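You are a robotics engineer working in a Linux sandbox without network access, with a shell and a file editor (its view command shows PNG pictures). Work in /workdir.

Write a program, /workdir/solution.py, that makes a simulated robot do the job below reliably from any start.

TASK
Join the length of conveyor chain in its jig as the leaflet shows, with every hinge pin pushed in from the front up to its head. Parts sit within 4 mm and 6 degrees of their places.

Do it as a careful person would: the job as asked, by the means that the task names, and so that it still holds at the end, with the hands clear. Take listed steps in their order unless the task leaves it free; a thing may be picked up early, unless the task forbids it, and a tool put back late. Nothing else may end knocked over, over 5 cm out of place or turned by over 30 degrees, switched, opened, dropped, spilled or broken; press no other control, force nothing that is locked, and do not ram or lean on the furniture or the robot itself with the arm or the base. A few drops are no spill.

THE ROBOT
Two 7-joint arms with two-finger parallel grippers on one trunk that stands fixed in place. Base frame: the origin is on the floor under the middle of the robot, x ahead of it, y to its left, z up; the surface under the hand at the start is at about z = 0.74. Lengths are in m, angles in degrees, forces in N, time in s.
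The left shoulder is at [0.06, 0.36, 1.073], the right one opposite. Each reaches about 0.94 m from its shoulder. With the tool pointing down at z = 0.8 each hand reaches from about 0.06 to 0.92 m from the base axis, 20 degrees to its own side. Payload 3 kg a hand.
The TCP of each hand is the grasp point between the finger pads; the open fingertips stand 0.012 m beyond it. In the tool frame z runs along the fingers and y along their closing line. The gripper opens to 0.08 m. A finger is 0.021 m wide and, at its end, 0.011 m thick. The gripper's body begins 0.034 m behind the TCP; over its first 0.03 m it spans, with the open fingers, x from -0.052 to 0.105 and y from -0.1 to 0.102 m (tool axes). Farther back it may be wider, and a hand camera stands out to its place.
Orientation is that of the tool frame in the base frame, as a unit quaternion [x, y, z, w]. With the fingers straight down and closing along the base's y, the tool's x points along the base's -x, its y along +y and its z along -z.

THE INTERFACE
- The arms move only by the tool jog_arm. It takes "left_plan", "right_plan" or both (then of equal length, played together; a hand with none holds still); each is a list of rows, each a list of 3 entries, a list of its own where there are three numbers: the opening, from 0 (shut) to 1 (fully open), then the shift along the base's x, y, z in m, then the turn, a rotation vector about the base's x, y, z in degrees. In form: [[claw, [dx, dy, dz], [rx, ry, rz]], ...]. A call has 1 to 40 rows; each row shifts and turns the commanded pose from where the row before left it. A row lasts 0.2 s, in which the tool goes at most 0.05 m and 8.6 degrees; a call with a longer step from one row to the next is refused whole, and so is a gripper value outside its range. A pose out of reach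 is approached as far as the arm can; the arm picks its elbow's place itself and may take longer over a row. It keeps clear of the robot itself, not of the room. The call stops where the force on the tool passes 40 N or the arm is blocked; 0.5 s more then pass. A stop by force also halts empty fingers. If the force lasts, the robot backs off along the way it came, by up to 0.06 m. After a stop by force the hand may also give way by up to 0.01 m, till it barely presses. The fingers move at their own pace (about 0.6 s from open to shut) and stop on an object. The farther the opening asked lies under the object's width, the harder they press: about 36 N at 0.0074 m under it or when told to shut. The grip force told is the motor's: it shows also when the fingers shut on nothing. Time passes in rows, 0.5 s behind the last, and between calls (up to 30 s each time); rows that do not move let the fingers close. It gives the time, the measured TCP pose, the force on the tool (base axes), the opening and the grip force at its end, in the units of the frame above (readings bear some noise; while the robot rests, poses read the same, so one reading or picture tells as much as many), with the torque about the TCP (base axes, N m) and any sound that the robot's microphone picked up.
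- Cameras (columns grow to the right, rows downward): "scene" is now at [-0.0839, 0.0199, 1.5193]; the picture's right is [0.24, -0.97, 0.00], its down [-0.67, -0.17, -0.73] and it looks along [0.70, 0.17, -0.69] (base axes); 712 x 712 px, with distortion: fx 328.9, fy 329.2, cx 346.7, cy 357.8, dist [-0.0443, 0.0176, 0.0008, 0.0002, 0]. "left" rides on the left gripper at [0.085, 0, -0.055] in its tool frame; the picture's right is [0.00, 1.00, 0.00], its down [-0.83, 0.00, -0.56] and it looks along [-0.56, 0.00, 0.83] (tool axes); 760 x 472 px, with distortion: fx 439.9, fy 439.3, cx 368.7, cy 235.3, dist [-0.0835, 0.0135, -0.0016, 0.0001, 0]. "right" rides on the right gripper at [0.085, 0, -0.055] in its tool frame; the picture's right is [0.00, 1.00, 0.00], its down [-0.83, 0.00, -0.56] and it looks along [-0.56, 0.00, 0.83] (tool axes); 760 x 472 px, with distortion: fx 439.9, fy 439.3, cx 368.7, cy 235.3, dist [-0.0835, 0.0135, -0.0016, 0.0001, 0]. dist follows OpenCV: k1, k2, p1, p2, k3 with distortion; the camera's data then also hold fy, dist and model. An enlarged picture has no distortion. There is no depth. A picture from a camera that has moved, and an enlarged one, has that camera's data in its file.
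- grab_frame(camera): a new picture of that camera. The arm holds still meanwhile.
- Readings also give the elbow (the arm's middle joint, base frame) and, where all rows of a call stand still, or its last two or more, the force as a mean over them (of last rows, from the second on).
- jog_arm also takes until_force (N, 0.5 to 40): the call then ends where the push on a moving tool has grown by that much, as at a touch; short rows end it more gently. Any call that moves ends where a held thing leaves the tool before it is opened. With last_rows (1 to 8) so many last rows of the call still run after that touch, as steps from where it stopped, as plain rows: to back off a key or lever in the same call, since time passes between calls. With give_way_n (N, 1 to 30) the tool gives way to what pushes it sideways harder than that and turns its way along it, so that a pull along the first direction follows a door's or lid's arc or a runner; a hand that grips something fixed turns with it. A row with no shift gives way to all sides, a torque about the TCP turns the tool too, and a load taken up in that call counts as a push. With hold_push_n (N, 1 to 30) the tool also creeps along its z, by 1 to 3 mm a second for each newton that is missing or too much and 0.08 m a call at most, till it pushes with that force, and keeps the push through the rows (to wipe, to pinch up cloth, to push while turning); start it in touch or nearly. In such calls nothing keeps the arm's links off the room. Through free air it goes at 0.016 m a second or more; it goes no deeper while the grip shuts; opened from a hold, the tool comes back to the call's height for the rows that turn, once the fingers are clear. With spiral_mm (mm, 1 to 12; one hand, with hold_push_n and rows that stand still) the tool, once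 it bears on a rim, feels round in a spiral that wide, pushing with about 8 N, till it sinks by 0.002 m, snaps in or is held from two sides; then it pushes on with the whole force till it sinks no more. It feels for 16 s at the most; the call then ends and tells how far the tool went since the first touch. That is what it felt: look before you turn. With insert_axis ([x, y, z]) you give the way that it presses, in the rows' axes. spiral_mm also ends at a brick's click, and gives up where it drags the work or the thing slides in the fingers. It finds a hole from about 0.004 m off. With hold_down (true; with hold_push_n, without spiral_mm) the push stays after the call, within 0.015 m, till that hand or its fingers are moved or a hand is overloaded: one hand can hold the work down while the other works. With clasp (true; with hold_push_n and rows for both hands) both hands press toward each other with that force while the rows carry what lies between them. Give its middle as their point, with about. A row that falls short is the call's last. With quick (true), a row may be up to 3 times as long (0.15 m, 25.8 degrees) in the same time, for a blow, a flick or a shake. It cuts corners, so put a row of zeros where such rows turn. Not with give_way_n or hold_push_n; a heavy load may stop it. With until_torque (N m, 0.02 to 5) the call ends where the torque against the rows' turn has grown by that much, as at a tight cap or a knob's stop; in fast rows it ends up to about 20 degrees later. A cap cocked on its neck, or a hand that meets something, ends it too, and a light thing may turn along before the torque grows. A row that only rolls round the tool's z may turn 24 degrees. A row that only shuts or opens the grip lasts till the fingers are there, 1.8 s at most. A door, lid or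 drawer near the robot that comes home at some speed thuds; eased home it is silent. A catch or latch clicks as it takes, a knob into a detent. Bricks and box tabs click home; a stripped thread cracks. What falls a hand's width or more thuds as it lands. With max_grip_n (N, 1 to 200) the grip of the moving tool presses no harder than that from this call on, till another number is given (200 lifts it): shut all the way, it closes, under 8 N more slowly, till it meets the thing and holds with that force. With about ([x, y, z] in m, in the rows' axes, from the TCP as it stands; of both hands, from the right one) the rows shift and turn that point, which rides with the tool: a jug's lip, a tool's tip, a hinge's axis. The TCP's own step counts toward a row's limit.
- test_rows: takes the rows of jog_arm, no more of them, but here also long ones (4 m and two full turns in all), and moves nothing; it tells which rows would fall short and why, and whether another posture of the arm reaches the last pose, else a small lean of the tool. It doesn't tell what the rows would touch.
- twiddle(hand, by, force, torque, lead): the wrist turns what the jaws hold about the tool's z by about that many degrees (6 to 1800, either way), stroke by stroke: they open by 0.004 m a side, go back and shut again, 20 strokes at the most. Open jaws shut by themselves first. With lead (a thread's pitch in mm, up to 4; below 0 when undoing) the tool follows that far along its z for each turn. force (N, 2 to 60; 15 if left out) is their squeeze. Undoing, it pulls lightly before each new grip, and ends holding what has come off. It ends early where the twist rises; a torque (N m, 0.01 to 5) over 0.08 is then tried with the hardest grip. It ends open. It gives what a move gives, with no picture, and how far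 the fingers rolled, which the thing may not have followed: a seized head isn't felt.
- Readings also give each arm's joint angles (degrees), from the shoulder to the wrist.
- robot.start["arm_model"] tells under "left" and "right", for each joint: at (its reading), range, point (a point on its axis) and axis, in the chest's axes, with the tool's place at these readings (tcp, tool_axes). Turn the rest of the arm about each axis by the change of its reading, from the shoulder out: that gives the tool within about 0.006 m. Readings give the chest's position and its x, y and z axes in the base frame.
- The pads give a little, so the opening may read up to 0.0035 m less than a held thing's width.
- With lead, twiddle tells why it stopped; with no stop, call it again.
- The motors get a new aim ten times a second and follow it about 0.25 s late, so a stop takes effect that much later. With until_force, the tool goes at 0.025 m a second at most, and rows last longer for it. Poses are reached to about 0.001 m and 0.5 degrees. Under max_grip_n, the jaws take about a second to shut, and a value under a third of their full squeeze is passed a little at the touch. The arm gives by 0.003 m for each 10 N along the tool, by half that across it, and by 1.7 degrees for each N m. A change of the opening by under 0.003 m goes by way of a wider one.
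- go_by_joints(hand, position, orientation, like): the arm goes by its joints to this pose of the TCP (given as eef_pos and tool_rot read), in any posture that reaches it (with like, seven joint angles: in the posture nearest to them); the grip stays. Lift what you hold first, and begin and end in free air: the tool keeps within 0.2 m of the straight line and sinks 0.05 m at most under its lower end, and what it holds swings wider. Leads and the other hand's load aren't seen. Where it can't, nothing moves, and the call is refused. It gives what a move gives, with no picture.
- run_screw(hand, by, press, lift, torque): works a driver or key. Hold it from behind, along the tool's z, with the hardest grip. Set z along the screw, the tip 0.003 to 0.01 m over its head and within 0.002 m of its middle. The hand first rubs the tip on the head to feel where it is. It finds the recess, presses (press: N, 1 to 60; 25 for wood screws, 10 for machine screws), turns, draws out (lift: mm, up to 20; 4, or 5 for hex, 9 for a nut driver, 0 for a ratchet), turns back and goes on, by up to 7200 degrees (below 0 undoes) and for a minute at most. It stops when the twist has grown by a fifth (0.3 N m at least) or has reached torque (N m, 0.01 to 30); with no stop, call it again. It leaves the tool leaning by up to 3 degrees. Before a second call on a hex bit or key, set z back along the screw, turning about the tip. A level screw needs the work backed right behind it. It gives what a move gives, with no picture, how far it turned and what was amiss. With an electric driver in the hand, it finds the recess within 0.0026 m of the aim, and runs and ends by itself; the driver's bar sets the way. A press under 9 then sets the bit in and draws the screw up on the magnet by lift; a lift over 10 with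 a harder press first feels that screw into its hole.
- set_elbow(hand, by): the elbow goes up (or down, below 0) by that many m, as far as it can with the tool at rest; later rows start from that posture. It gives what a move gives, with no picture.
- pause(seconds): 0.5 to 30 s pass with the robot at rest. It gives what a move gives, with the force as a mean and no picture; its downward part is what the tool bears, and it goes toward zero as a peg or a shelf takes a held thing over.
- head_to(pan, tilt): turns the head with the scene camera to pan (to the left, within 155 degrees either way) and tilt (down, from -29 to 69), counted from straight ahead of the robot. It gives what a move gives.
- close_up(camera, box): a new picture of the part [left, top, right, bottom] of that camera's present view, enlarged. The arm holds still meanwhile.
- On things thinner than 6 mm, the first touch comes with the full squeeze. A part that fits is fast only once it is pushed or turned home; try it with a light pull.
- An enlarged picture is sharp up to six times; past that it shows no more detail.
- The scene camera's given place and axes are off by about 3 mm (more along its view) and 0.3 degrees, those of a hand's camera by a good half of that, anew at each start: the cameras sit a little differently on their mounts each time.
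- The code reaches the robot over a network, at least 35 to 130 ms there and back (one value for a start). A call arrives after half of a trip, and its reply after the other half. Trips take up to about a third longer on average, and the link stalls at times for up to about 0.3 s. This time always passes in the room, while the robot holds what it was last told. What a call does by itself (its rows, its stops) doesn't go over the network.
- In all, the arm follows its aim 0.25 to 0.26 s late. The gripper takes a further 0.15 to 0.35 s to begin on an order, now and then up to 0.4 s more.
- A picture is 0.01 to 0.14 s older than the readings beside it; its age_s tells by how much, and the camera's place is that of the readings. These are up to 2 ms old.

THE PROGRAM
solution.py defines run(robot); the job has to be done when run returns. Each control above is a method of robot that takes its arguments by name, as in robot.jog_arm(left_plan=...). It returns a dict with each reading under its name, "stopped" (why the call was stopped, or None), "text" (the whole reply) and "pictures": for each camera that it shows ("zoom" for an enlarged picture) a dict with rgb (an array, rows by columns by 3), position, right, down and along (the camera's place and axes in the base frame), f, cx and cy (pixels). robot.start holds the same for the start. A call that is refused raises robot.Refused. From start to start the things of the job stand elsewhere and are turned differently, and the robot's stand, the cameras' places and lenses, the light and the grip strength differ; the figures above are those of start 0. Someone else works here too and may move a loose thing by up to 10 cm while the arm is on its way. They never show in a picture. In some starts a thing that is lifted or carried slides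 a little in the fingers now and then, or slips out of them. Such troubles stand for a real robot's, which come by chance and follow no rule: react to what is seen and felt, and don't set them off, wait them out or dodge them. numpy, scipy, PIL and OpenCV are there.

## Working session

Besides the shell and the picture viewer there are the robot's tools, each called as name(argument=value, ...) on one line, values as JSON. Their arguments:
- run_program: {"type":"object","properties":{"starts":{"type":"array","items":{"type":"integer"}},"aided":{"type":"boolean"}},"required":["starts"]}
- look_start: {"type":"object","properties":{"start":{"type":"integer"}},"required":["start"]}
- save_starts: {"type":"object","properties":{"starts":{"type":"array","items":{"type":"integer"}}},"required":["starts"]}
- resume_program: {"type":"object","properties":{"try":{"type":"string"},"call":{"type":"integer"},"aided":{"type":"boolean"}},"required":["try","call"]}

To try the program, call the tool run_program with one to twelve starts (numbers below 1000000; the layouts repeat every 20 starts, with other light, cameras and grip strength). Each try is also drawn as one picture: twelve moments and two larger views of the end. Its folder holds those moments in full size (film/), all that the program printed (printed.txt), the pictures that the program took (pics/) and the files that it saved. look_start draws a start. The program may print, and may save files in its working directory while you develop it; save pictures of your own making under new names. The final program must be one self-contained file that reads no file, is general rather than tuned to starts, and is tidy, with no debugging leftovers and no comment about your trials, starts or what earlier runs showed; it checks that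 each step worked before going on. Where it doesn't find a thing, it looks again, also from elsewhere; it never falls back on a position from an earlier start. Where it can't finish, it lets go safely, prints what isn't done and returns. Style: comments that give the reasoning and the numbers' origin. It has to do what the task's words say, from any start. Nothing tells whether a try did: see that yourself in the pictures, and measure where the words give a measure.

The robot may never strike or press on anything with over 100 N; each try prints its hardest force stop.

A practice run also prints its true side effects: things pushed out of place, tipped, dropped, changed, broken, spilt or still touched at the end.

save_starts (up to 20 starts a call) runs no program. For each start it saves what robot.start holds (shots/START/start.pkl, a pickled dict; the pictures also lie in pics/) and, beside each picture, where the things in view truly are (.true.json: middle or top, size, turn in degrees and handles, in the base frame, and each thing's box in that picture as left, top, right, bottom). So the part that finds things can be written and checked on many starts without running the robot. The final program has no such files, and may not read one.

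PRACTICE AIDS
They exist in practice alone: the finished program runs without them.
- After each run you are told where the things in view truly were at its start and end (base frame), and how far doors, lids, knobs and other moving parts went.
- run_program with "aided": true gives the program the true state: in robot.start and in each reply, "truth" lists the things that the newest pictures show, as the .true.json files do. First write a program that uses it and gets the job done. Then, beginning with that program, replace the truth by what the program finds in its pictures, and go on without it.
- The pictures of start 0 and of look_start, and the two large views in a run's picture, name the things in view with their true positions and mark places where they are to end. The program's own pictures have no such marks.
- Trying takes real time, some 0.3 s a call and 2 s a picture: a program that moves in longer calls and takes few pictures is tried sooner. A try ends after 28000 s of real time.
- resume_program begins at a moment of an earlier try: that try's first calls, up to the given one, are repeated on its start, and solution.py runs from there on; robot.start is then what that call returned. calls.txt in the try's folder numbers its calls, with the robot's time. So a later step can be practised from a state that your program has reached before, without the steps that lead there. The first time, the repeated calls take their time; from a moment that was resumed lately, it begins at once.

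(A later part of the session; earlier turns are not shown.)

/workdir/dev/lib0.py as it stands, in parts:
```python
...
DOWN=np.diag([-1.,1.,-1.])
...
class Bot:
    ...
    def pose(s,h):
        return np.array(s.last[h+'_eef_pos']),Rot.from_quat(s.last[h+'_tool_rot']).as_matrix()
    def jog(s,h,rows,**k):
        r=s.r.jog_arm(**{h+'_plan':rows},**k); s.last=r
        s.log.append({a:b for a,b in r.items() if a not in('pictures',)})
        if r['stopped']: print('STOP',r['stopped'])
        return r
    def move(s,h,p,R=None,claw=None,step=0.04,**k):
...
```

```bash
cd /workdir; cat > dev/sheet.py <<'E'
import sys,pickle,cv2,numpy as np,glob
def sheet(ims,cols,out,scale=1):
    H=max(i.shape[0] for i in ims);W=max(i.shape[1] for i in ims)
    P=[]
    for im in ims:
        c=np.zeros((H,W,3),np.uint8); c[:im.shape[0],:im.shape[1]]=im; P.append(c)
    while len(P)%cols: P.append(np.zeros((H,W,3),np.uint8))
    M=np.vstack([np.hstack(P[i:i+cols]) for i in range(0,len(P),cols)])
    if scale!=1: M=cv2.resize(M,None,fx=scale,fy=scale,interpolation=cv2.INTER_AREA)
    cv2.imwrite(out,M)
if __name__=='__main__':
    run=glob.glob(f'/workdir/runs/{int(sys.argv[1]):03d}_*')[0]
    cols=int(sys.argv[2]); scale=float(sys.argv[3]); ims=[]
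    for n in sys.argv[4:]:
        im=cv2.imread(glob.glob(f'{run}/pics/{int(n):03d}_*.png')[0])
        cv2.putText(im,n,(5,25),0,0.9,(0,255,255),2); ims.append(im)
    sheet(ims,cols,'/workdir/dev/a.png',scale)
E
ls runs/003_start1/pics | tr '\n' ' '; python3 dev/sheet.py 3 2 1 2 4 10 12 14 8; cp dev/a.png dev/b.png;  python3 dev/sheet.py 3 2 1 15 16 17 18 19 20 21 22
```

```text
000_left.json 000_left.png 000_right.json 000_right.png 000_scene.json 000_scene.png 003_left.json 003_left.png 004_zoom.json 004_zoom.png 007_left.json 007_left.png 008_zoom.json 008_zoom.png 010_left.json 010_left.png 011_zoom.json 011_zoom.png 013_left.json 013_left.png 014_zoom.json 014_zoom.png 017_left.json 017_left.png 018_zoom.json 018_zoom.png 020_left.json 020_left.png 021_zoom.json 021_zoom.png 023_left.json 023_left.png 024_zoom.json 024_zoom.png 028_zoom.json 028_zoom.png 030_zoom.json 030_zoom.png 033_zoom.json 033_zoom.png 035_zoom.json 035_zoom.png 037_zoom.json 037_zoom.png 041_zoom.json 041_zoom.png 043_zoom.json 043_zoom.png 046_zoom.json 046_zoom.png 048_zoom.json 048_zoom.png 053_left.json 053_left.png 056_left.json 056_left.png 060_left.json 060_left.png 062_right.json 062_right.png 063_zoom.json 063_zoom.png 066_right.json 066_right.png 067_zoom.json 067_zoom.png 069_right.json 069_right.png 070_zoom.json 070_zoom.png Traceback (most recent call last):
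  File "/workdir/dev/sheet.py", line 15, in <module>
    im=cv2.imread(glob.glob(f'{run}/pics/{int(n):03d}_*.png')[0])
                  ~~~~~~~~~~~~~~~~~~~~~~~~~~~~~~~~~~~~~~~~~~~^^^
IndexError: list index out of range
Traceback (most recent call last):
  File "/workdir/dev/sheet.py", line 15, in <module>
    im=cv2.imread(glob.glob(f'{run}/pics/{int(n):03d}_*.png')[0])
                  ~~~~~~~~~~~~~~~~~~~~~~~~~~~~~~~~~~~~~~~~~~~^^^
IndexError: list index out of range
```

View /workdir/dev/b.png

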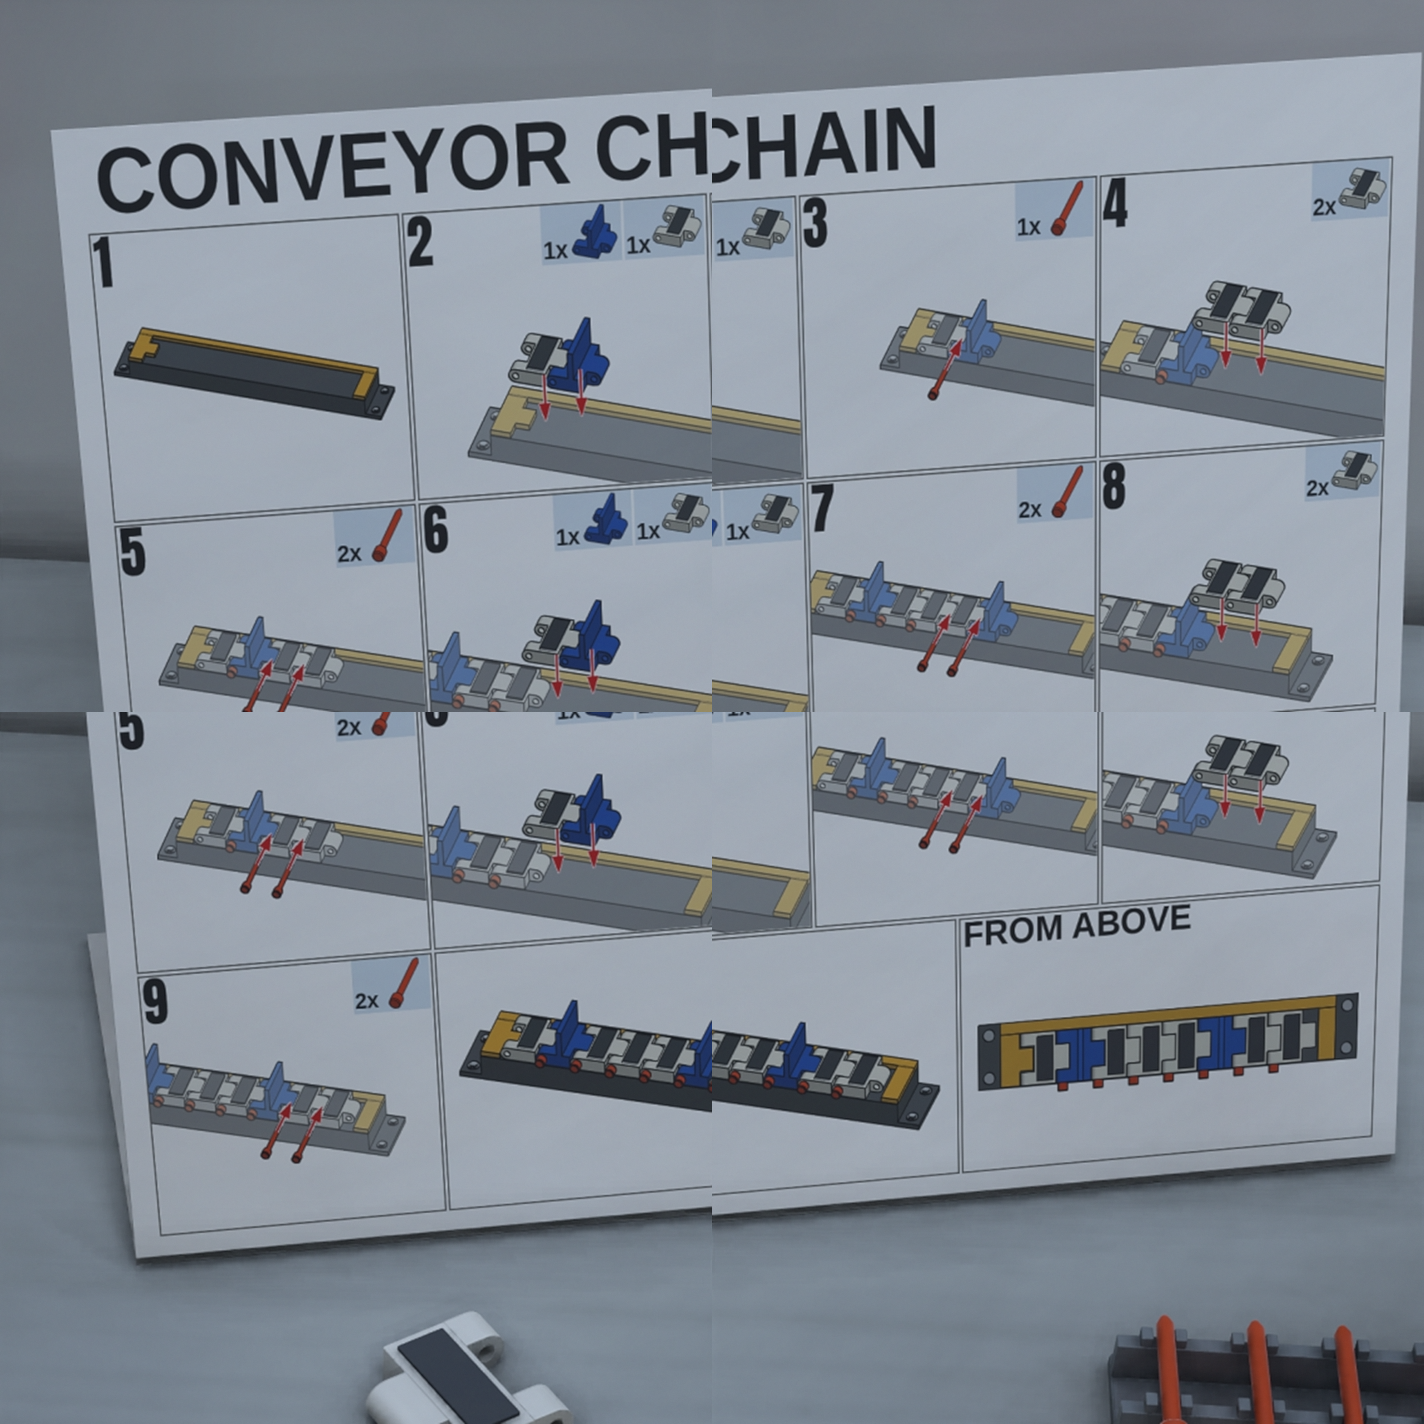

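View /workdir/dev/a.png

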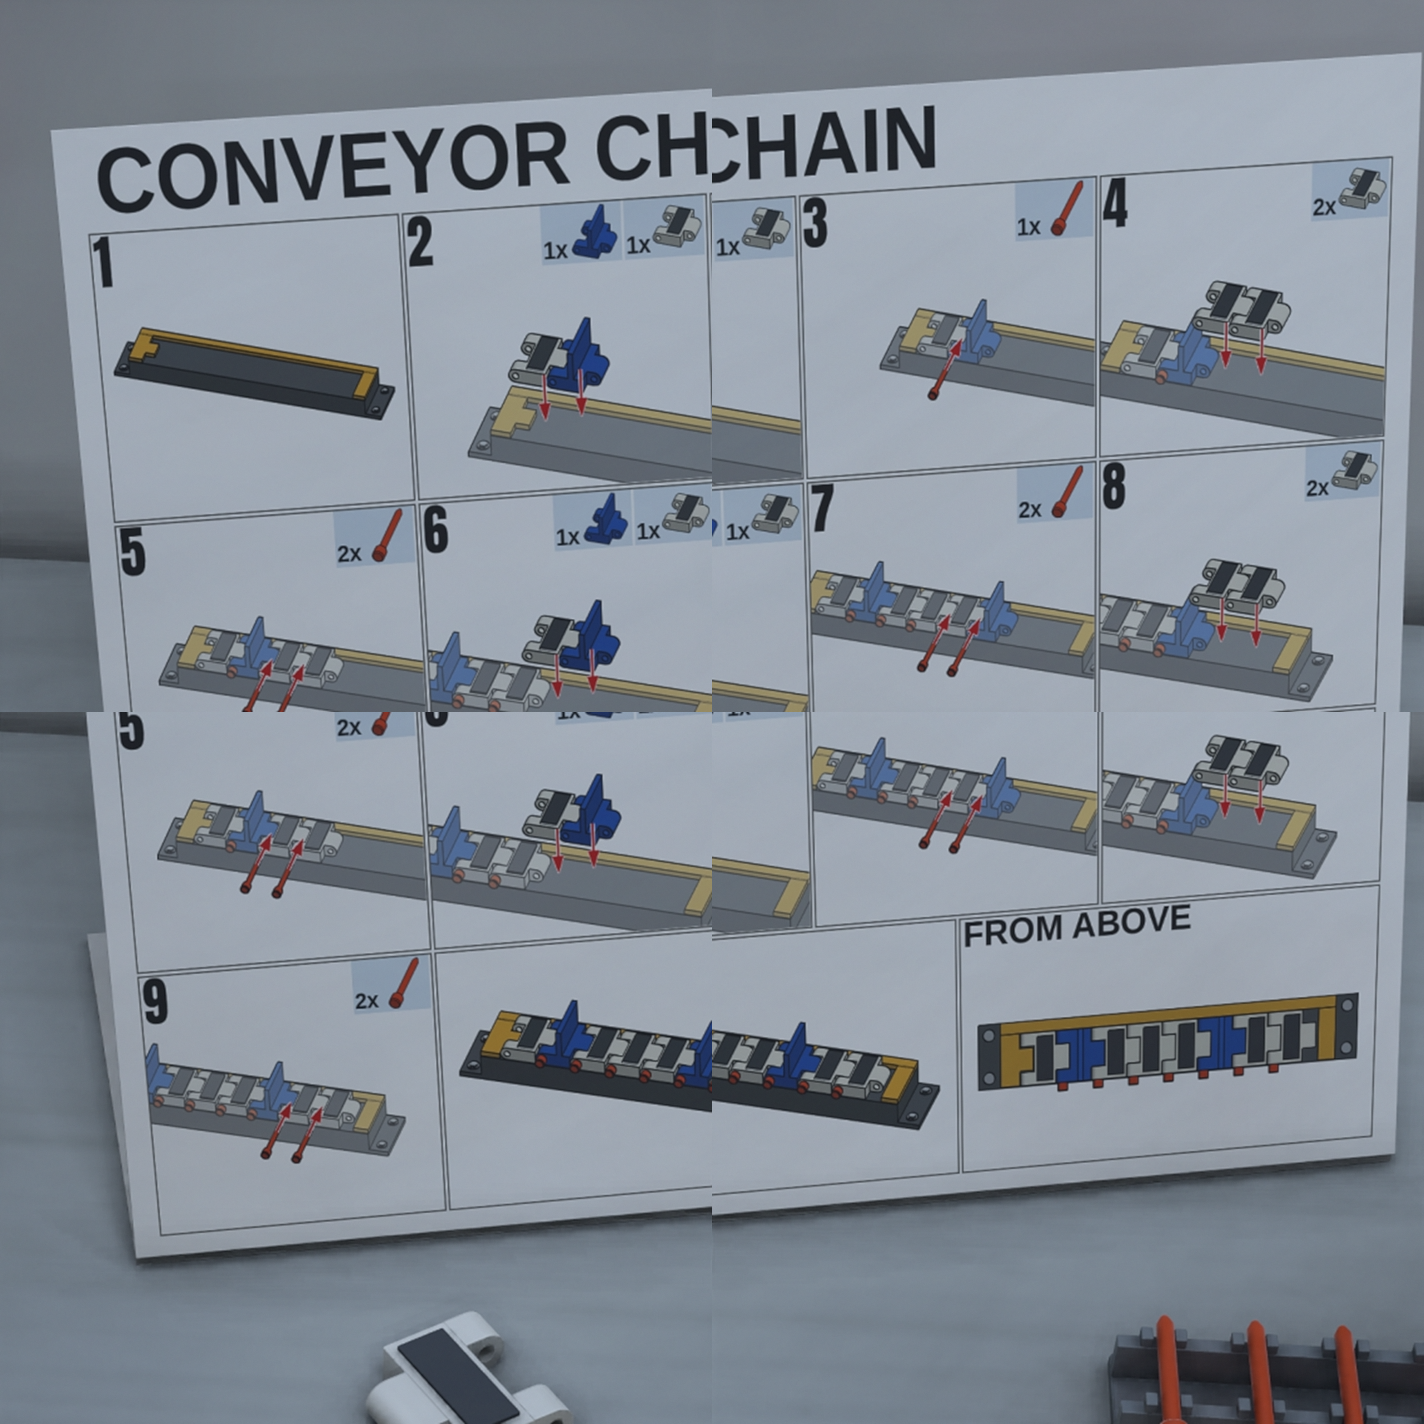

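```bash
cd /workdir; python3 dev/sheet.py 3 2 1 4 8 18 21 24 14 && cp dev/a.png dev/b.png;  python3 dev/sheet.py 3 2 1 28 30 33 37 41 43 46 48
```

```text
(no output)
```

View /workdir/dev/b.png

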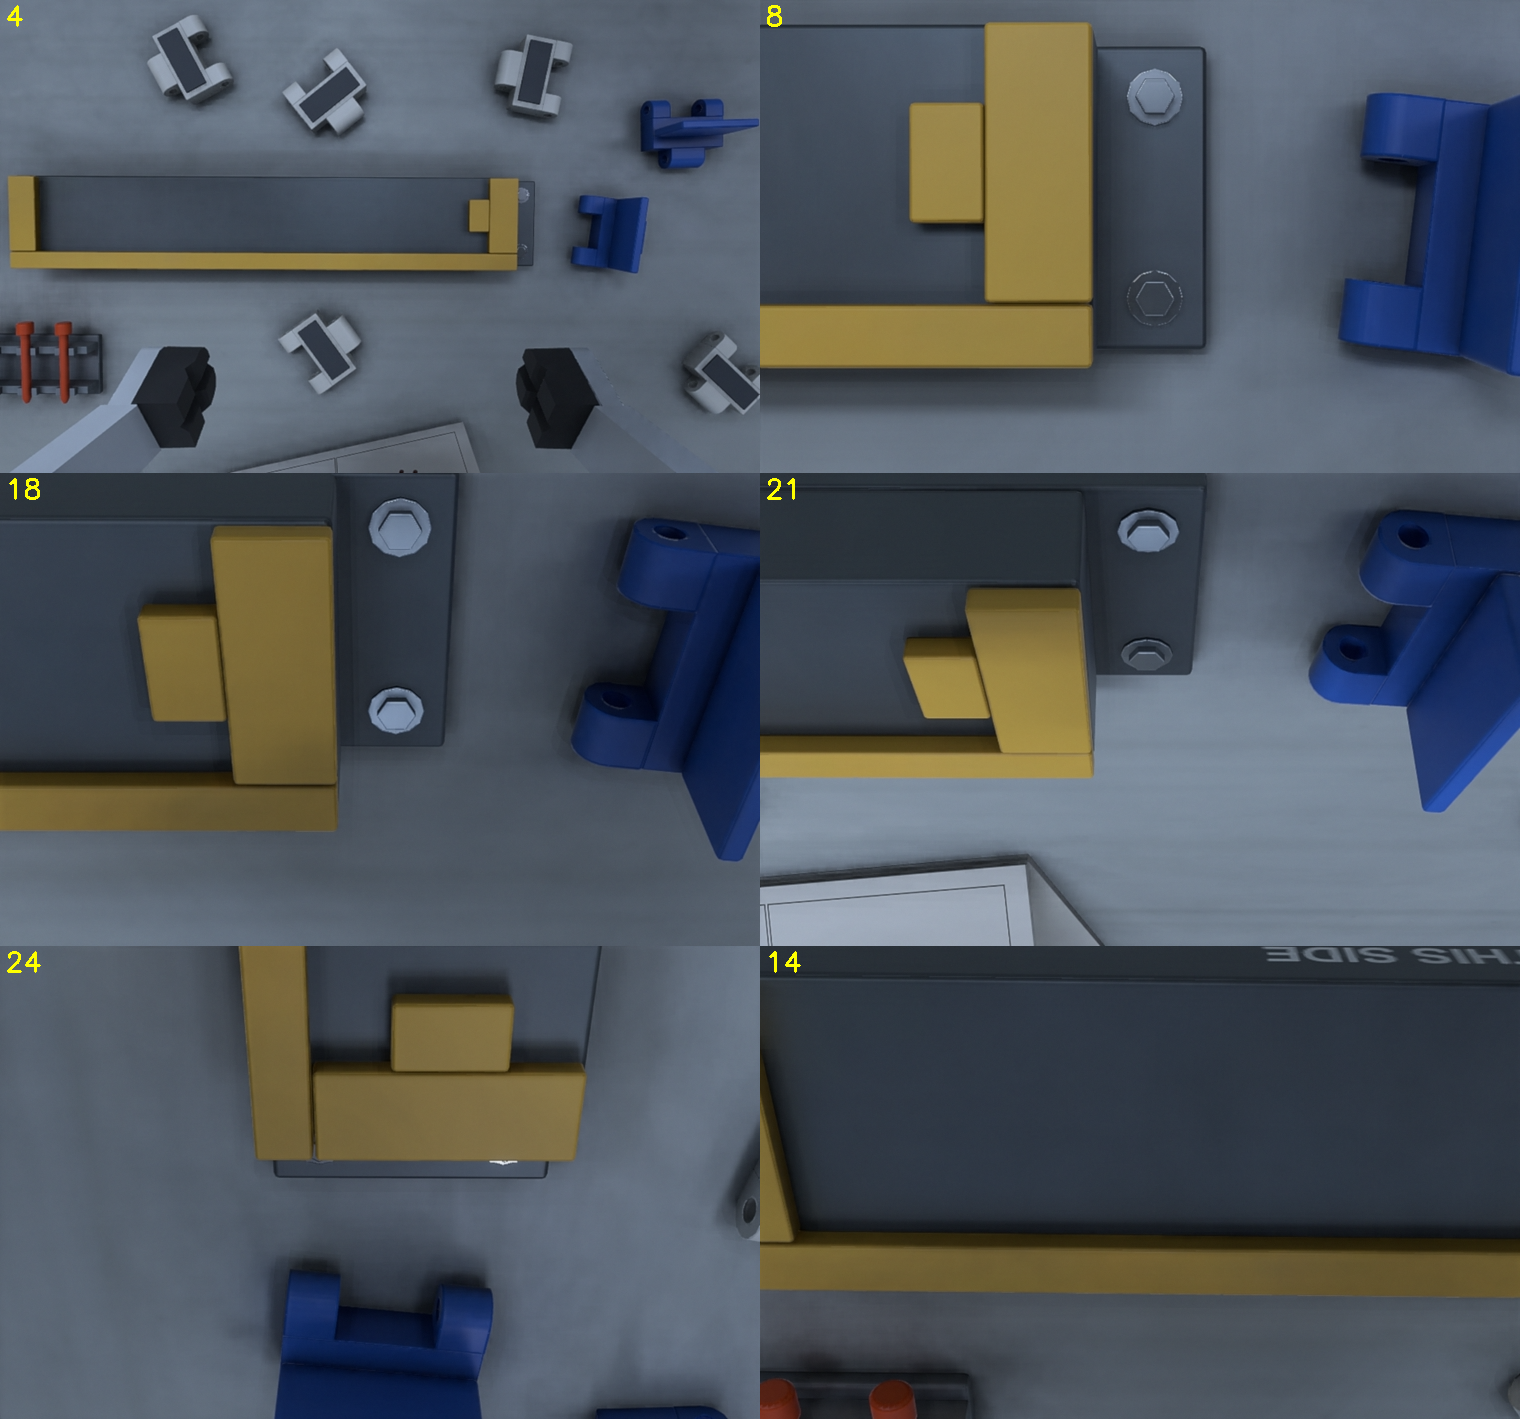

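View /workdir/dev/a.png

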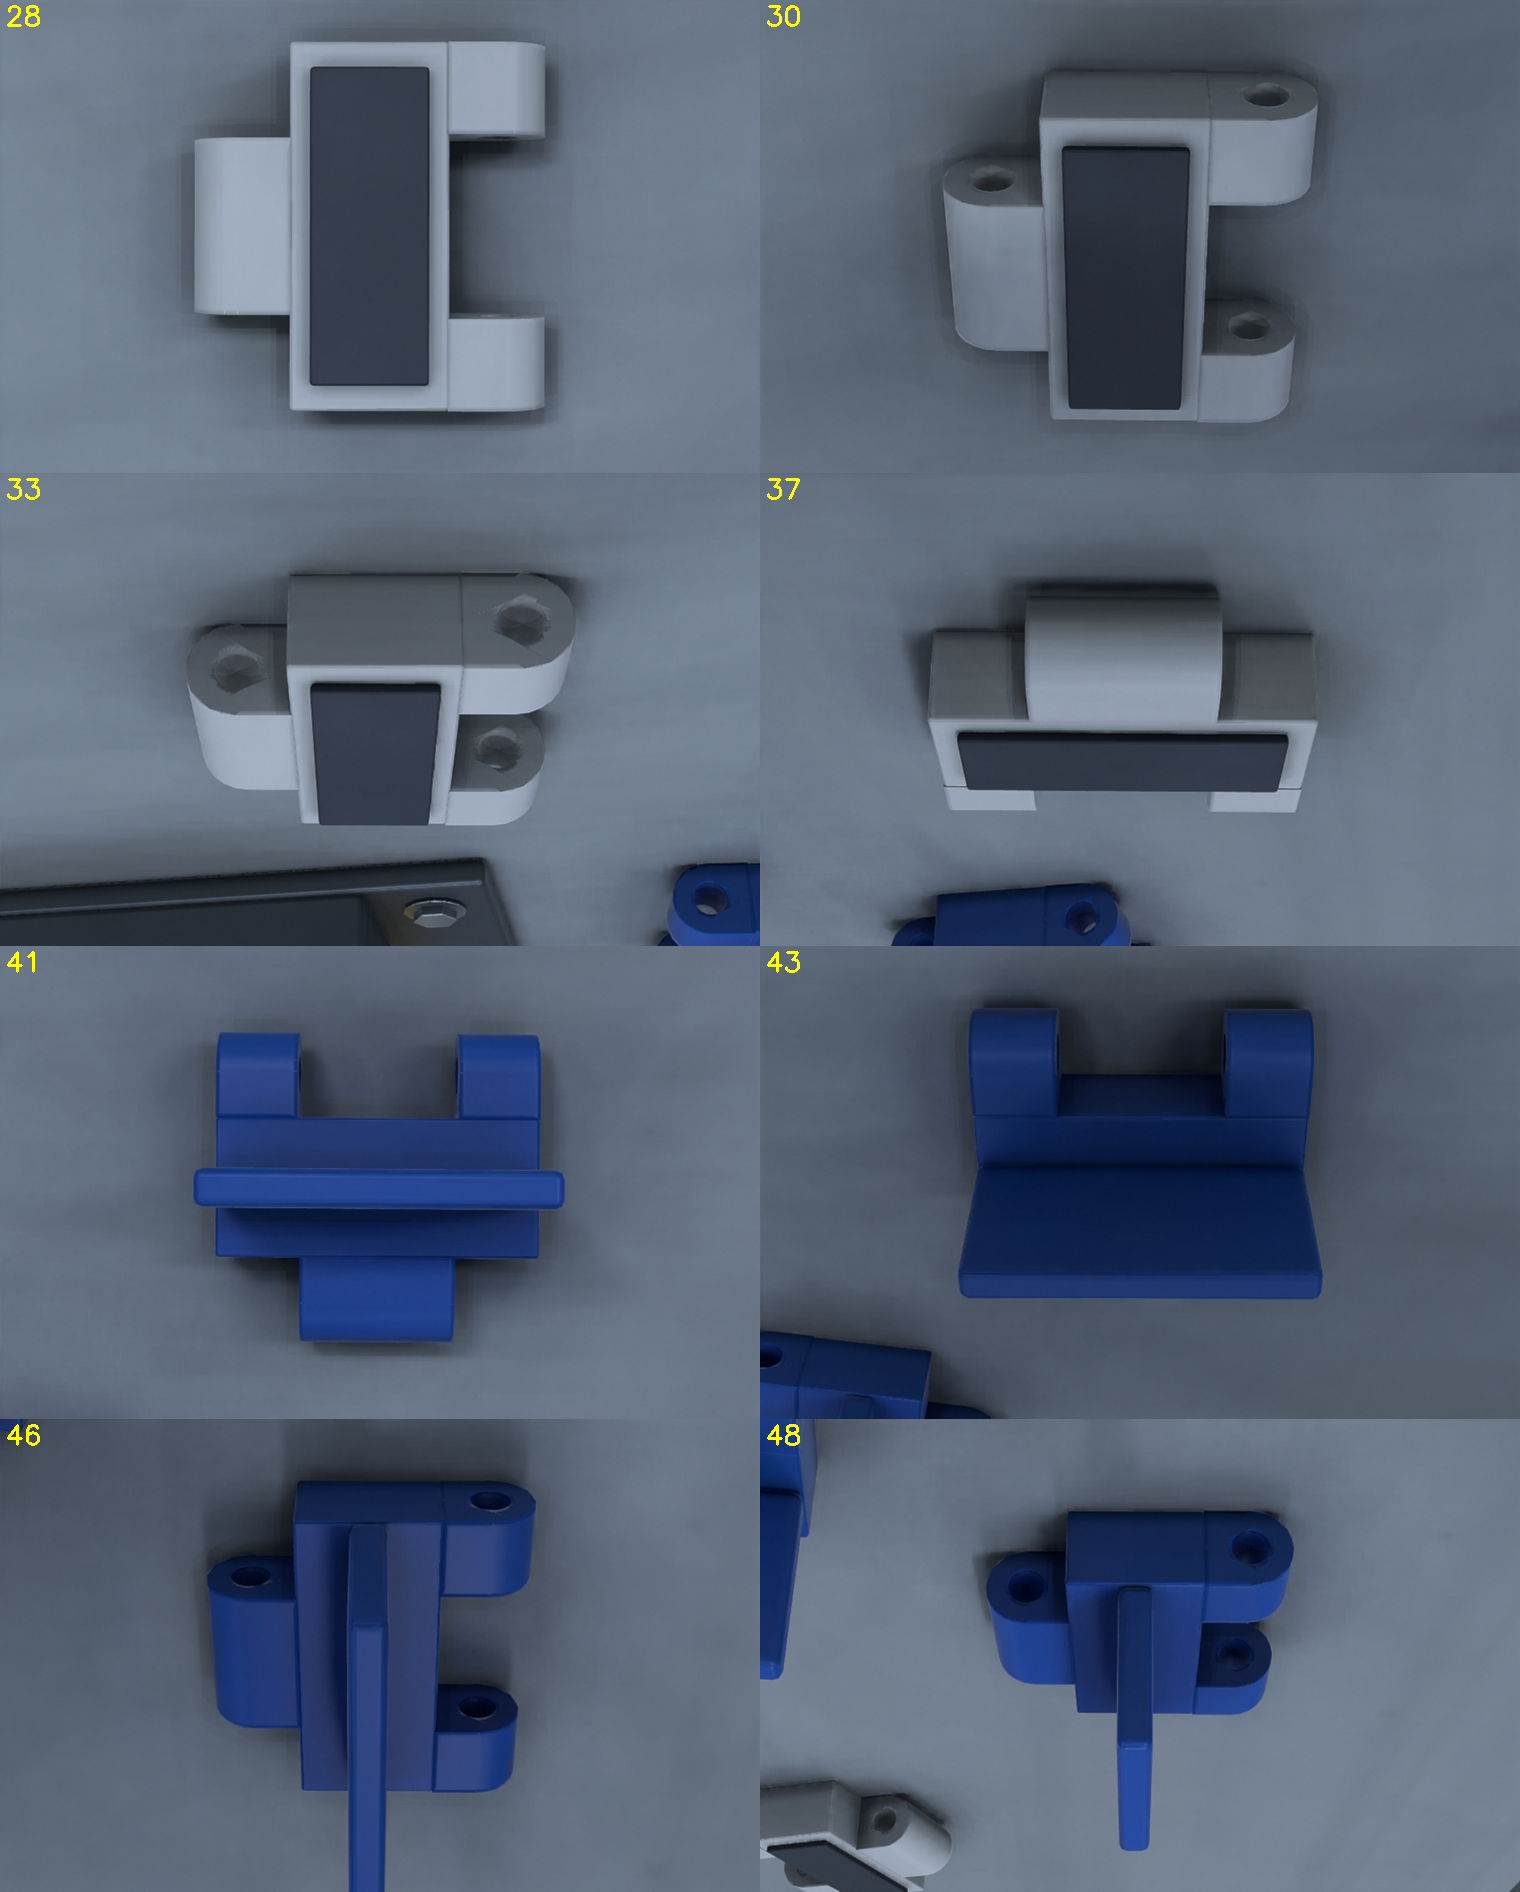

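```bash
cd /workdir; python3 dev/sheet.py 3 2 1 53 60 63 67 69 70; python3 -c "
import pickle,numpy as np
from scipy.spatial.transform import Rotation as Rot
np.set_printoptions(precision=2,suppress=True,linewidth=200)
for s in range(0,20,2):
    d=pickle.load(open(f'shots/{s}/start.pkl','rb'))
    o=[]
    for h in ('left','right'):
        R=Rot.from_quat(d[h+'_tool_rot']).as_matrix(); p=d['pictures'][h]
        C=np.array([p['right'],p['down'],p['along']]).T
        o+=[R.T@(p['position']-d[h+'_eef_pos'])*1000,p['f'],p['cx'],p['cy'],p['rgb'].shape]
    print(s,*o,d['pictures']['scene']['f'],d['pictures']['scene']['rgb'].shape)
L=pickle.load(open('runs/003_start1/log.pkl','rb'))
for l in L[-12:-3]: print(l['clock'],l['left_eef_pos'],l['left_tool_rot'],l['left_width'],l['left_grip_force'],l['left_joint angles'])
for l in L[:4]: print([x for x in l['text'].split('\n') if not x.startswith(('left_','right_','chest','head'))])
"
```

```text
0 [ 86.5  -0.7 -55.2] 439.9 368.7 235.3 (472, 760, 3) [ 85.5  -0.2 -55.5] 439.9 368.7 235.3 (472, 760, 3) 328.9 (712, 712, 3)
2 [ 83.6   1.  -55.2] 439.9 368.7 235.3 (472, 760, 3) [ 84.7   0.3 -55.6] 439.9 368.7 235.3 (472, 760, 3) 322.2 (712, 712, 3)
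4 [ 84.8   1.3 -54.9] 439.9 368.7 235.3 (472, 760, 3) [ 84.8   0.  -55.7] 439.9 368.7 235.3 (472, 760, 3) 370.2 (712, 712, 3)
6 [ 86.5  -1.1 -55.3] 439.9 368.7 235.3 (472, 760, 3) [ 85.3  -0.3 -55.3] 439.9 368.7 235.3 (472, 760, 3) 385.0 (712, 712, 3)
8 [ 86.6   1.2 -55.3] 439.9 368.7 235.3 (472, 760, 3) [ 85.1   0.2 -55.4] 439.9 368.7 235.3 (472, 760, 3) 340.5 (712, 712, 3)
10 [ 86.8   0.4 -55.2] 439.9 368.7 235.3 (472, 760, 3) [ 85.3   0.2 -55.1] 439.9 368.7 235.3 (472, 760, 3) 288.1 (712, 712, 3)
12 [ 86.4   0.1 -55.2] 439.9 368.7 235.3 (472, 760, 3) [ 85.4   0.  -55.3] 439.9 368.7 235.3 (472, 760, 3) 343.5 (712, 712, 3)
14 [ 84.8   1.6 -55. ] 439.9 368.7 235.3 (472, 760, 3) [ 84.9   0.5 -55.3] 439.9 368.7 235.3 (472, 760, 3) 305.9 (712, 712, 3)
16 [ 85.4   1.4 -54.9] 439.9 368.7 235.3 (472, 760, 3) [ 85.1   0.6 -55.5] 439.9 368.7 235.3 (472, 760, 3) 352.6 (712, 712, 3)
18 [ 84.9   1.3 -55.3] 439.9 368.7 235.3 (472, 760, 3) [ 84.7   0.3 -55.5] 439.9 368.7 235.3 (472, 760, 3) 294.0 (712, 712, 3)
42.6 [0.5689, 0.2922, 0.8811] [0.721, -0.693, -0.001, 0.002] 0.0799 0.1 [71.7, 27.5, -62.8, 132.5, 38.7, 41.2, 72.9]
44.1 [0.5725, 0.1995, 0.8638] [0.695, -0.671, -0.185, -0.181] 0.0799 0.0 [87.5, 51.3, -65.8, 119.6, 24.1, 53.5, 100.6]
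47.2 [0.4995, 0.3476, 0.9991] [0.003, 1.0, 0.0, 0.001] 0.0799 0.0 [134.3, 18.7, -133.0, 144.1, 17.8, 50.2, -12.2]
48.4 [0.4998, 0.3504, 0.9998] [-0.002, 1.0, 0.003, -0.003] 0.0561 0.1 [133.7, 18.6, -132.8, 143.7, 17.2, 50.9, -11.6]
49.6 [0.4999, 0.3504, 0.9998] [-0.002, 1.0, 0.003, -0.003] 0.0561 0.0 [133.7, 18.6, -132.8, 143.7, 17.2, 50.9, -11.6]
51.0 [0.5008, 0.3499, 1.0001] [-0.001, 1.0, -0.001, 0.002] 0.0115 0.1 [133.8, 18.7, -132.9, 143.8, 17.9, 50.3, -12.2]
52.1 [0.5008, 0.3499, 1.0001] [-0.001, 1.0, -0.001, 0.002] 0.0115 0.2 [133.8, 18.7, -132.9, 143.8, 18.0, 50.3, -12.2]
53.5 [0.4999, 0.3506, 1.0] [0.003, 1.0, -0.002, -0.003] 0.0004 19.1 [133.7, 18.6, -133.0, 143.7, 17.7, 50.9, -12.7]
54.7 [0.4999, 0.3506, 1.0] [0.003, 1.0, -0.002, -0.003] 0.0004 19.3 [133.7, 18.6, -133.0, 143.7, 17.7, 50.9, -12.7]
['clock: 1.6', "right joints allow a turn about the tool's z of: [130.0, -250.0]"]
['clock: 4.4', 'left hand out of reach, approached as far as the arm can: row 8 (row 8: the arm is stretched; short by 0.02 m and 2.0 degrees)', "left joints allow a turn about the tool's z of: [240.0, -90.0]"]
['clock: 6.3', "left joints allow a turn about the tool's z of: [240.0, -120.0]"]
['clock: 8.1', 'left hand out of reach, approached as far as the arm can: row 4 (row 4: the arm is stretched; short by 0.032 m and 0.0 degrees)', "left joints allow a turn about the tool's z of: [240.0, -100.0]"]
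```

View /workdir/dev/a.png

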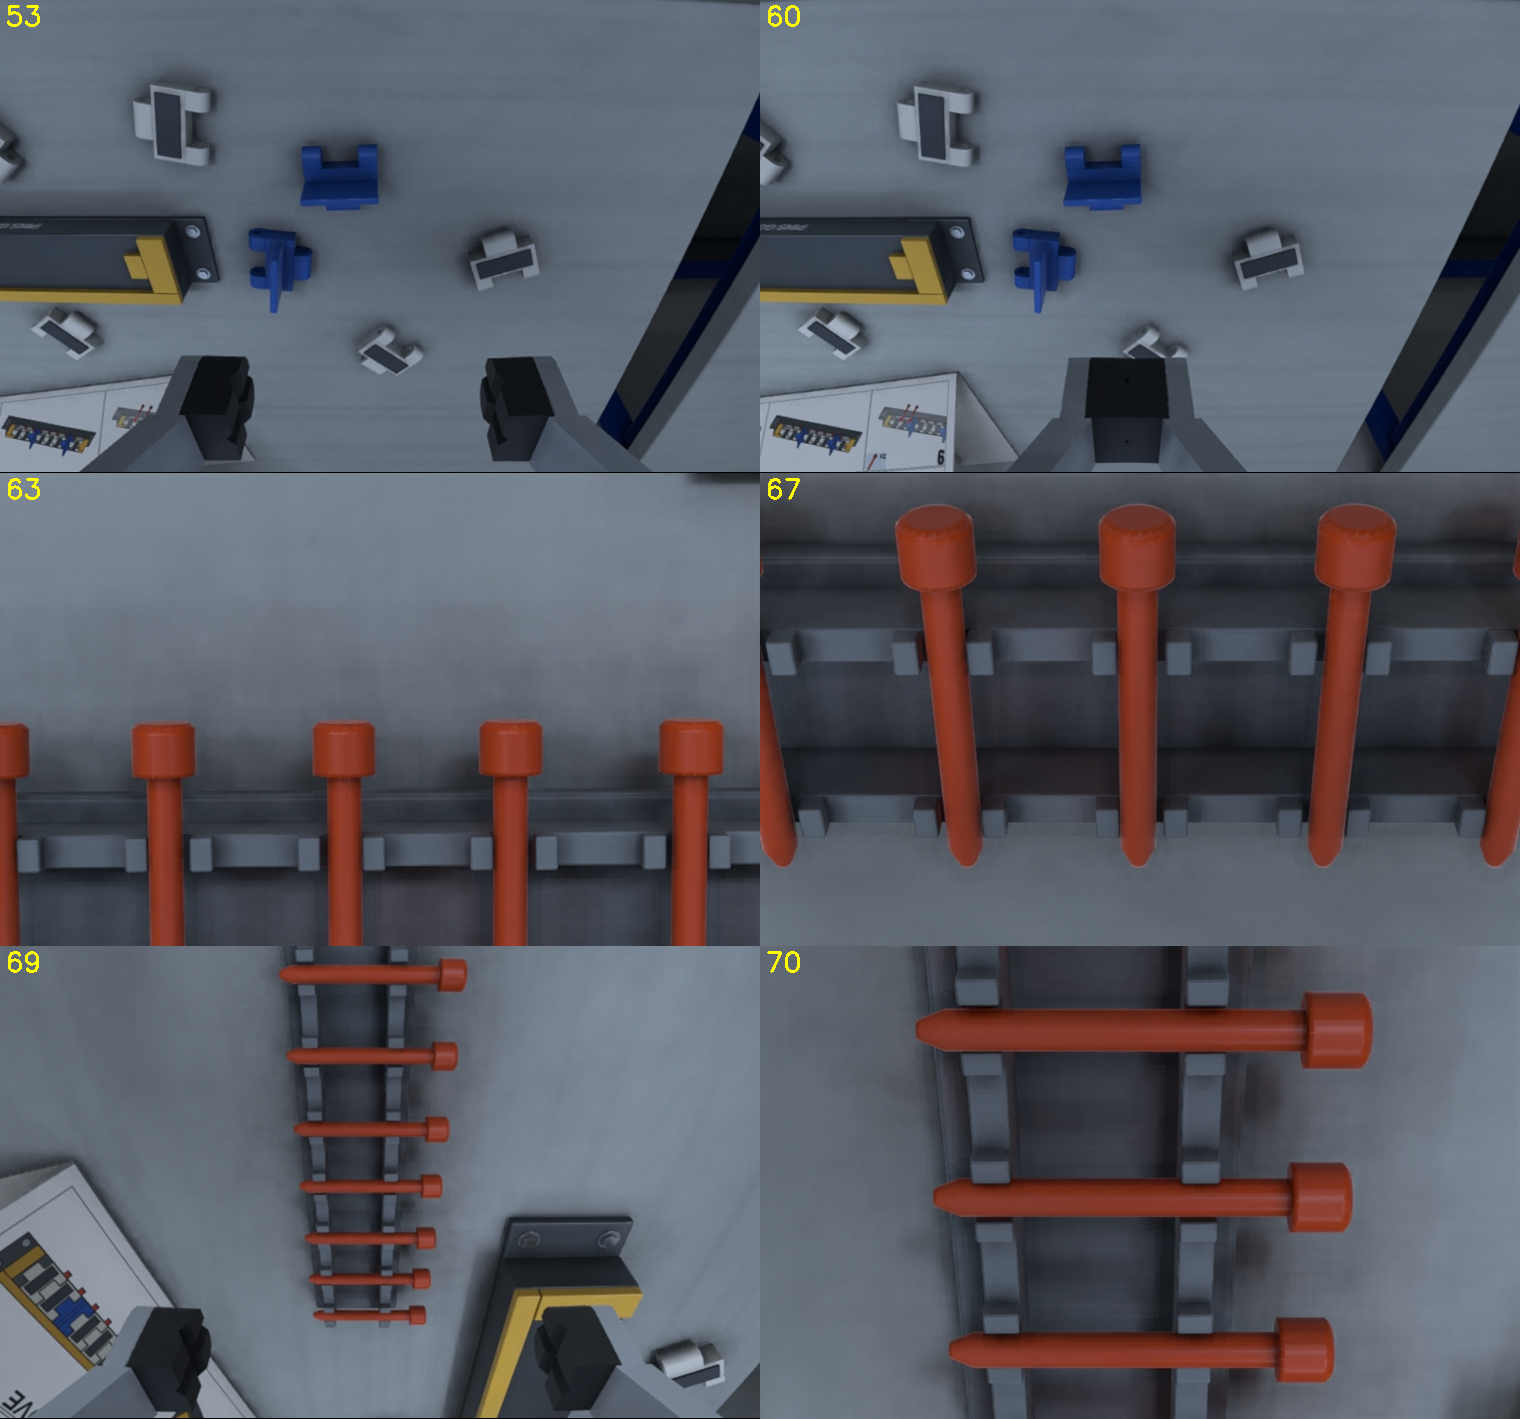

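```bash
cd /workdir; cat > dev/exp2.py <<'E'
def run(robot):
    b=Bot(robot); h='left'
    np.set_printoptions(precision=2,suppress=True,linewidth=200,sign=' ')
    b.move(h,[0.55,0.25,0.9],DOWN)
    def test(name,rows,**k):
        p0,R0=b.pose(h); t0=b.last['clock']
        r=b.jog(h,rows,**k); p1,R1=b.pose(h)
        d=np.sum([x[1] for x in rows],0); w=np.sum([x[2] for x in rows],0)
        print(f'{name:10s}',d*1000,'err',(p1-p0-d)*1000,Rot.from_matrix(R1@R0.T).as_rotvec(degrees=True)-w,'abs',(p1-[0.55,0.25,0.9])*1000,Rot.from_matrix(R1@DOWN.T).as_rotvec(degrees=True),round(r['clock']-t0,1),r[h+'_force'])
    Z=[0,0,0]
    for i in range(3): test('zero',[[1,Z,Z]])
    for s in (0.00005,0.0002,0.0005,0.001,0.003,0.01,0.04):
        for i in range(3): test('x+',[[1,[s,0,0],Z]])
        for i in range(3): test('x-',[[1,[-s,0,0],Z]])
    for i in range(4): test('z',[[1,[0,0,0.001],Z]])
    for i in range(4): test('rot',[[1,Z,[0,0,0.3]]])
    for i in range(4): test('claw',[[0.5+0.2*(i%2),Z,Z]])
    for i in range(4): test('multi',[[1,[0,0.0005,0],Z]]*6)
    for i in range(4): test('multi0',[[1,[0,-0.003,0],Z]]+[[1,Z,Z]]*4)
    for i in range(4): test('until',[[1,[0,0.0005,0],Z]]*2,until_force=3)
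    for i in range(4): test('until',[[1,[0,0,-0.004],Z]]*2,until_force=3)
    for i in range(3): test('give',[[1,[0,0,0.002],Z]]*2,give_way_n=3)
    r=robot.pause(seconds=1); print(r['text'])
E
cat dev/lib0.py dev/exp2.py > solution.py
python3 -c "
import pickle,cv2,numpy as np
import sys; sys.path.insert(0,'dev')
from sheet import sheet
ims=[]
for h in ('left','right'):
  for s in (0,2,4,6,8,14):
    d=pickle.load(open(f'shots/{s}/start.pkl','rb'))
    im=d['pictures'][h]['rgb'][340:472,100:232,::-1]
    im=cv2.resize(im,None,fx=2,fy=2)
    im[:,200]=255; im[40]=255
    ims.append(im)
sheet(ims,6,'dev/a.png')
"
```

```text
(no output)
```

run_program(starts=[1])

```text
start 1: the program ran to its end; ended at 74 s after 78 calls; force stops 0; side effects: none; picture: runs/004_start1/film.png
truly, at the start (base frame, m): plain link middle [0.522, 0.209, 0.748], turned -101.0 degrees; flight link middle [0.649, 0.275, 0.762], turned 83.0 degrees; plain link middle [0.768, 0.372, 0.748], turned -43.0 degrees; plain link middle [0.645, 0.471, 0.748], turned -160.0 degrees; plain link middle [0.54, 0.047, 0.748], turned 39.0 degrees; flight link middle [0.568, 0.331, 0.762], turned 2.0 degrees; plain link middle [0.515, -0.069, 0.748], turned -62.0 degrees; plain link middle [0.743, 0.043, 0.748], turned 126.0 degrees; hinge pin middle [0.752, -0.161, 0.763], turned -90.0 degrees; hinge pin middle [0.752, -0.191, 0.763], turned -90.0 degrees; hinge pin middle [0.752, -0.219, 0.763], turned -90.0 degrees; hinge pin middle [0.752, -0.251, 0.763], turned -90.0 degrees; hinge pin middle [0.752, -0.279, 0.763], turned -90.0 degrees; hinge pin middle [0.752, -0.311, 0.763], turned -90.0 degrees; hinge pin middle [0.752, -0.339, 0.763], turned -90.0 degrees
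truly, at the end (base frame, m): plain link middle [0.522, 0.209, 0.748], turned -101.0 degrees; flight link middle [0.649, 0.275, 0.762], turned 83.0 degrees; plain link middle [0.768, 0.372, 0.748], turned -43.0 degrees; plain link middle [0.645, 0.471, 0.748], turned -160.0 degrees; plain link middle [0.54, 0.047, 0.748], turned 39.0 degrees; flight link middle [0.568, 0.331, 0.762], turned 2.0 degrees; plain link middle [0.515, -0.069, 0.748], turned -62.0 degrees; plain link middle [0.743, 0.043, 0.748], turned 126.0 degrees; hinge pin middle [0.752, -0.161, 0.763], turned -90.0 degrees; hinge pin middle [0.752, -0.191, 0.763], turned -90.0 degrees; hinge pin middle [0.752, -0.219, 0.763], turned -90.0 degrees; hinge pin middle [0.752, -0.251, 0.763], turned -90.0 degrees; hinge pin middle [0.752, -0.279, 0.763], turned -90.0 degrees; hinge pin middle [0.752, -0.311, 0.763], turned -90.0 degrees; hinge pin middle [0.752, -0.339, 0.763], turned -90.0 degrees
i0     [ 0. -3.  0.] err [ 0.2  0.4  0.3] [ 0.  0.  0.] abs [ 0.7  6.6  3.9] [ 0.    0.    1.03] 1.6 [0.8, -0.2, 0.9]
multi0     [ 0. -3.  0.] err [ 0.5 -0.1  0.1] [ 0.  0.  0.] abs [ 1.2  3.5  4. ] [ 0.    0.    1.03] 1.5 [0.1, 0.5, 0.0]
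multi0     [ 0. -3.  0.] err [-1.  -0.4  0.1] [ 0.  0.  0.] abs [ 0.2  0.1  4.1] [ 0.    0.    1.03] 1.6 [0.2, -0.2, -0.6]
until      [ 0.  1.  0.] err [ 0.   0.   0.1] [ 0.  0.  0.] abs [ 0.2  1.1  4.2] [ 0.    0.    1.03] 1.0 [0.9, 0.6, -0.1]
until      [ 0.  1.  0.] err [-0.2  0.3 -0.3] [ 0.  0.  0.] abs [ 0.   2.4  3.9] [ 0.    0.    1.03] 1.0 [-0.4, 0.3, -0.4]
until      [ 0.  1.  0.] err [-0.1 -0.2  0.1] [ 0.  0.  0.] abs [-0.1  3.2  4. ] [ 0.    0.    1.03] 0.9 [0.7, -0.1, -0.7]
until      [ 0.  1.  0.] err [ 0.1  0.   0.2] [ 0.  0.  0.] abs [ 0.   4.2  4.2] [ 0.    0.    1.03] 1.0 [1.0, 0.2, -0.7]
until      [ 0.  0. -8.] err [-0.7 -0.4 -0.1] [ 0.  0.  0.] abs [-0.7  3.8 -3.9] [ 0.    0.    1.03] 1.0 [0.3, 0.5, -0.3]
until      [ 0.  0. -8.] err [ 0.6  0.3 -1.1] [ 0.  0.  0.] abs [ -0.1   4.1 -13. ] [ 0.    0.    1.03] 1.0 [0.4, -0.2, 0.1]
until      [ 0.  0. -8.] err [ 0.4 -0.1  0.8] [ 0.  0.  0.] abs [  0.3   4.  -20.2] [ 0.    0.    1.03] 1.0 [-0.2, -0.8, 0.2]
until      [ 0.  0. -8.] err [-0.8  0.   0.8] [ 0.  0.  0.] abs [ -0.5   4.  -27.4] [ 0.    0.    1.03] 1.0 [-0.5, 0.2, 0.2]
give       [ 0.  0.  4.] err [-0.1  0.1 -0.5] [ 0.  0.  0.] abs [ -0.6   4.1 -23.9] [ 0.    0.    1.03] 0.9 [0.2, 0.1, 0.0]
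give       [ 0.  0.  4.] err [-0.1  0.1  0.5] [ 0.  0.  0.] abs [ -0.7   4.2 -19.4] [ 0.    0.    1.03] 1.0 [-0.5, 0.0, 0.9]
give       [ 0.  0.  4.] err [ 0.3 -0.1 -0.1] [ 0.  0.  0.] abs [ -0.4   4.1 -15.5] [ 0.    0.    1.03] 1.0 [0.3, 0.2, -0.2]
clock: 73.6
left_eef_pos: [0.5496, 0.2541, 0.8843]
left_tool_rot: [-0.009, 1.0, 0.0, 0.0]
left_force: [-0.3, -0.8, -0.2]
left_mean force: [-0.05, 0.04, -0.09]
left_torque: [0.0, -0.01, 0.01]
left_width: 0.0802
left_grip_force: 0.0
left_joint angles: [4.8, 10.1, 7.3, 137.3, -2.4, 32.7, 14.9]
left_elbow: [0.1917, 0.3387, 1.37]
right_eef_pos: [0.6203, -0.2824, 1.0467]
right_tool_rot: [0.0, 1.0, 0.0, 0.0]
right_force: [-0.5, -0.2, -0.1]
right_mean force: [-0.1, 0.14, 0.11]
right_torque: [-0.01, -0.02, -0.04]
right_width: 0.08
right_grip_force: 0.0
right_joint angles: [5.7, 4.3, 2.2, 116.8, -0.2, 58.8, 8.0]
right_elbow: [0.1656, -0.3485, 1.3808]
chest position: [0.0, 0.0, 1.0729]
chest axes: [[1.0, 0.0, 0.0], [0.0, 1.0, 0.0], [0.0, 0.0, 1.0]]
head pan, tilt: [4.6, 51.2]
```

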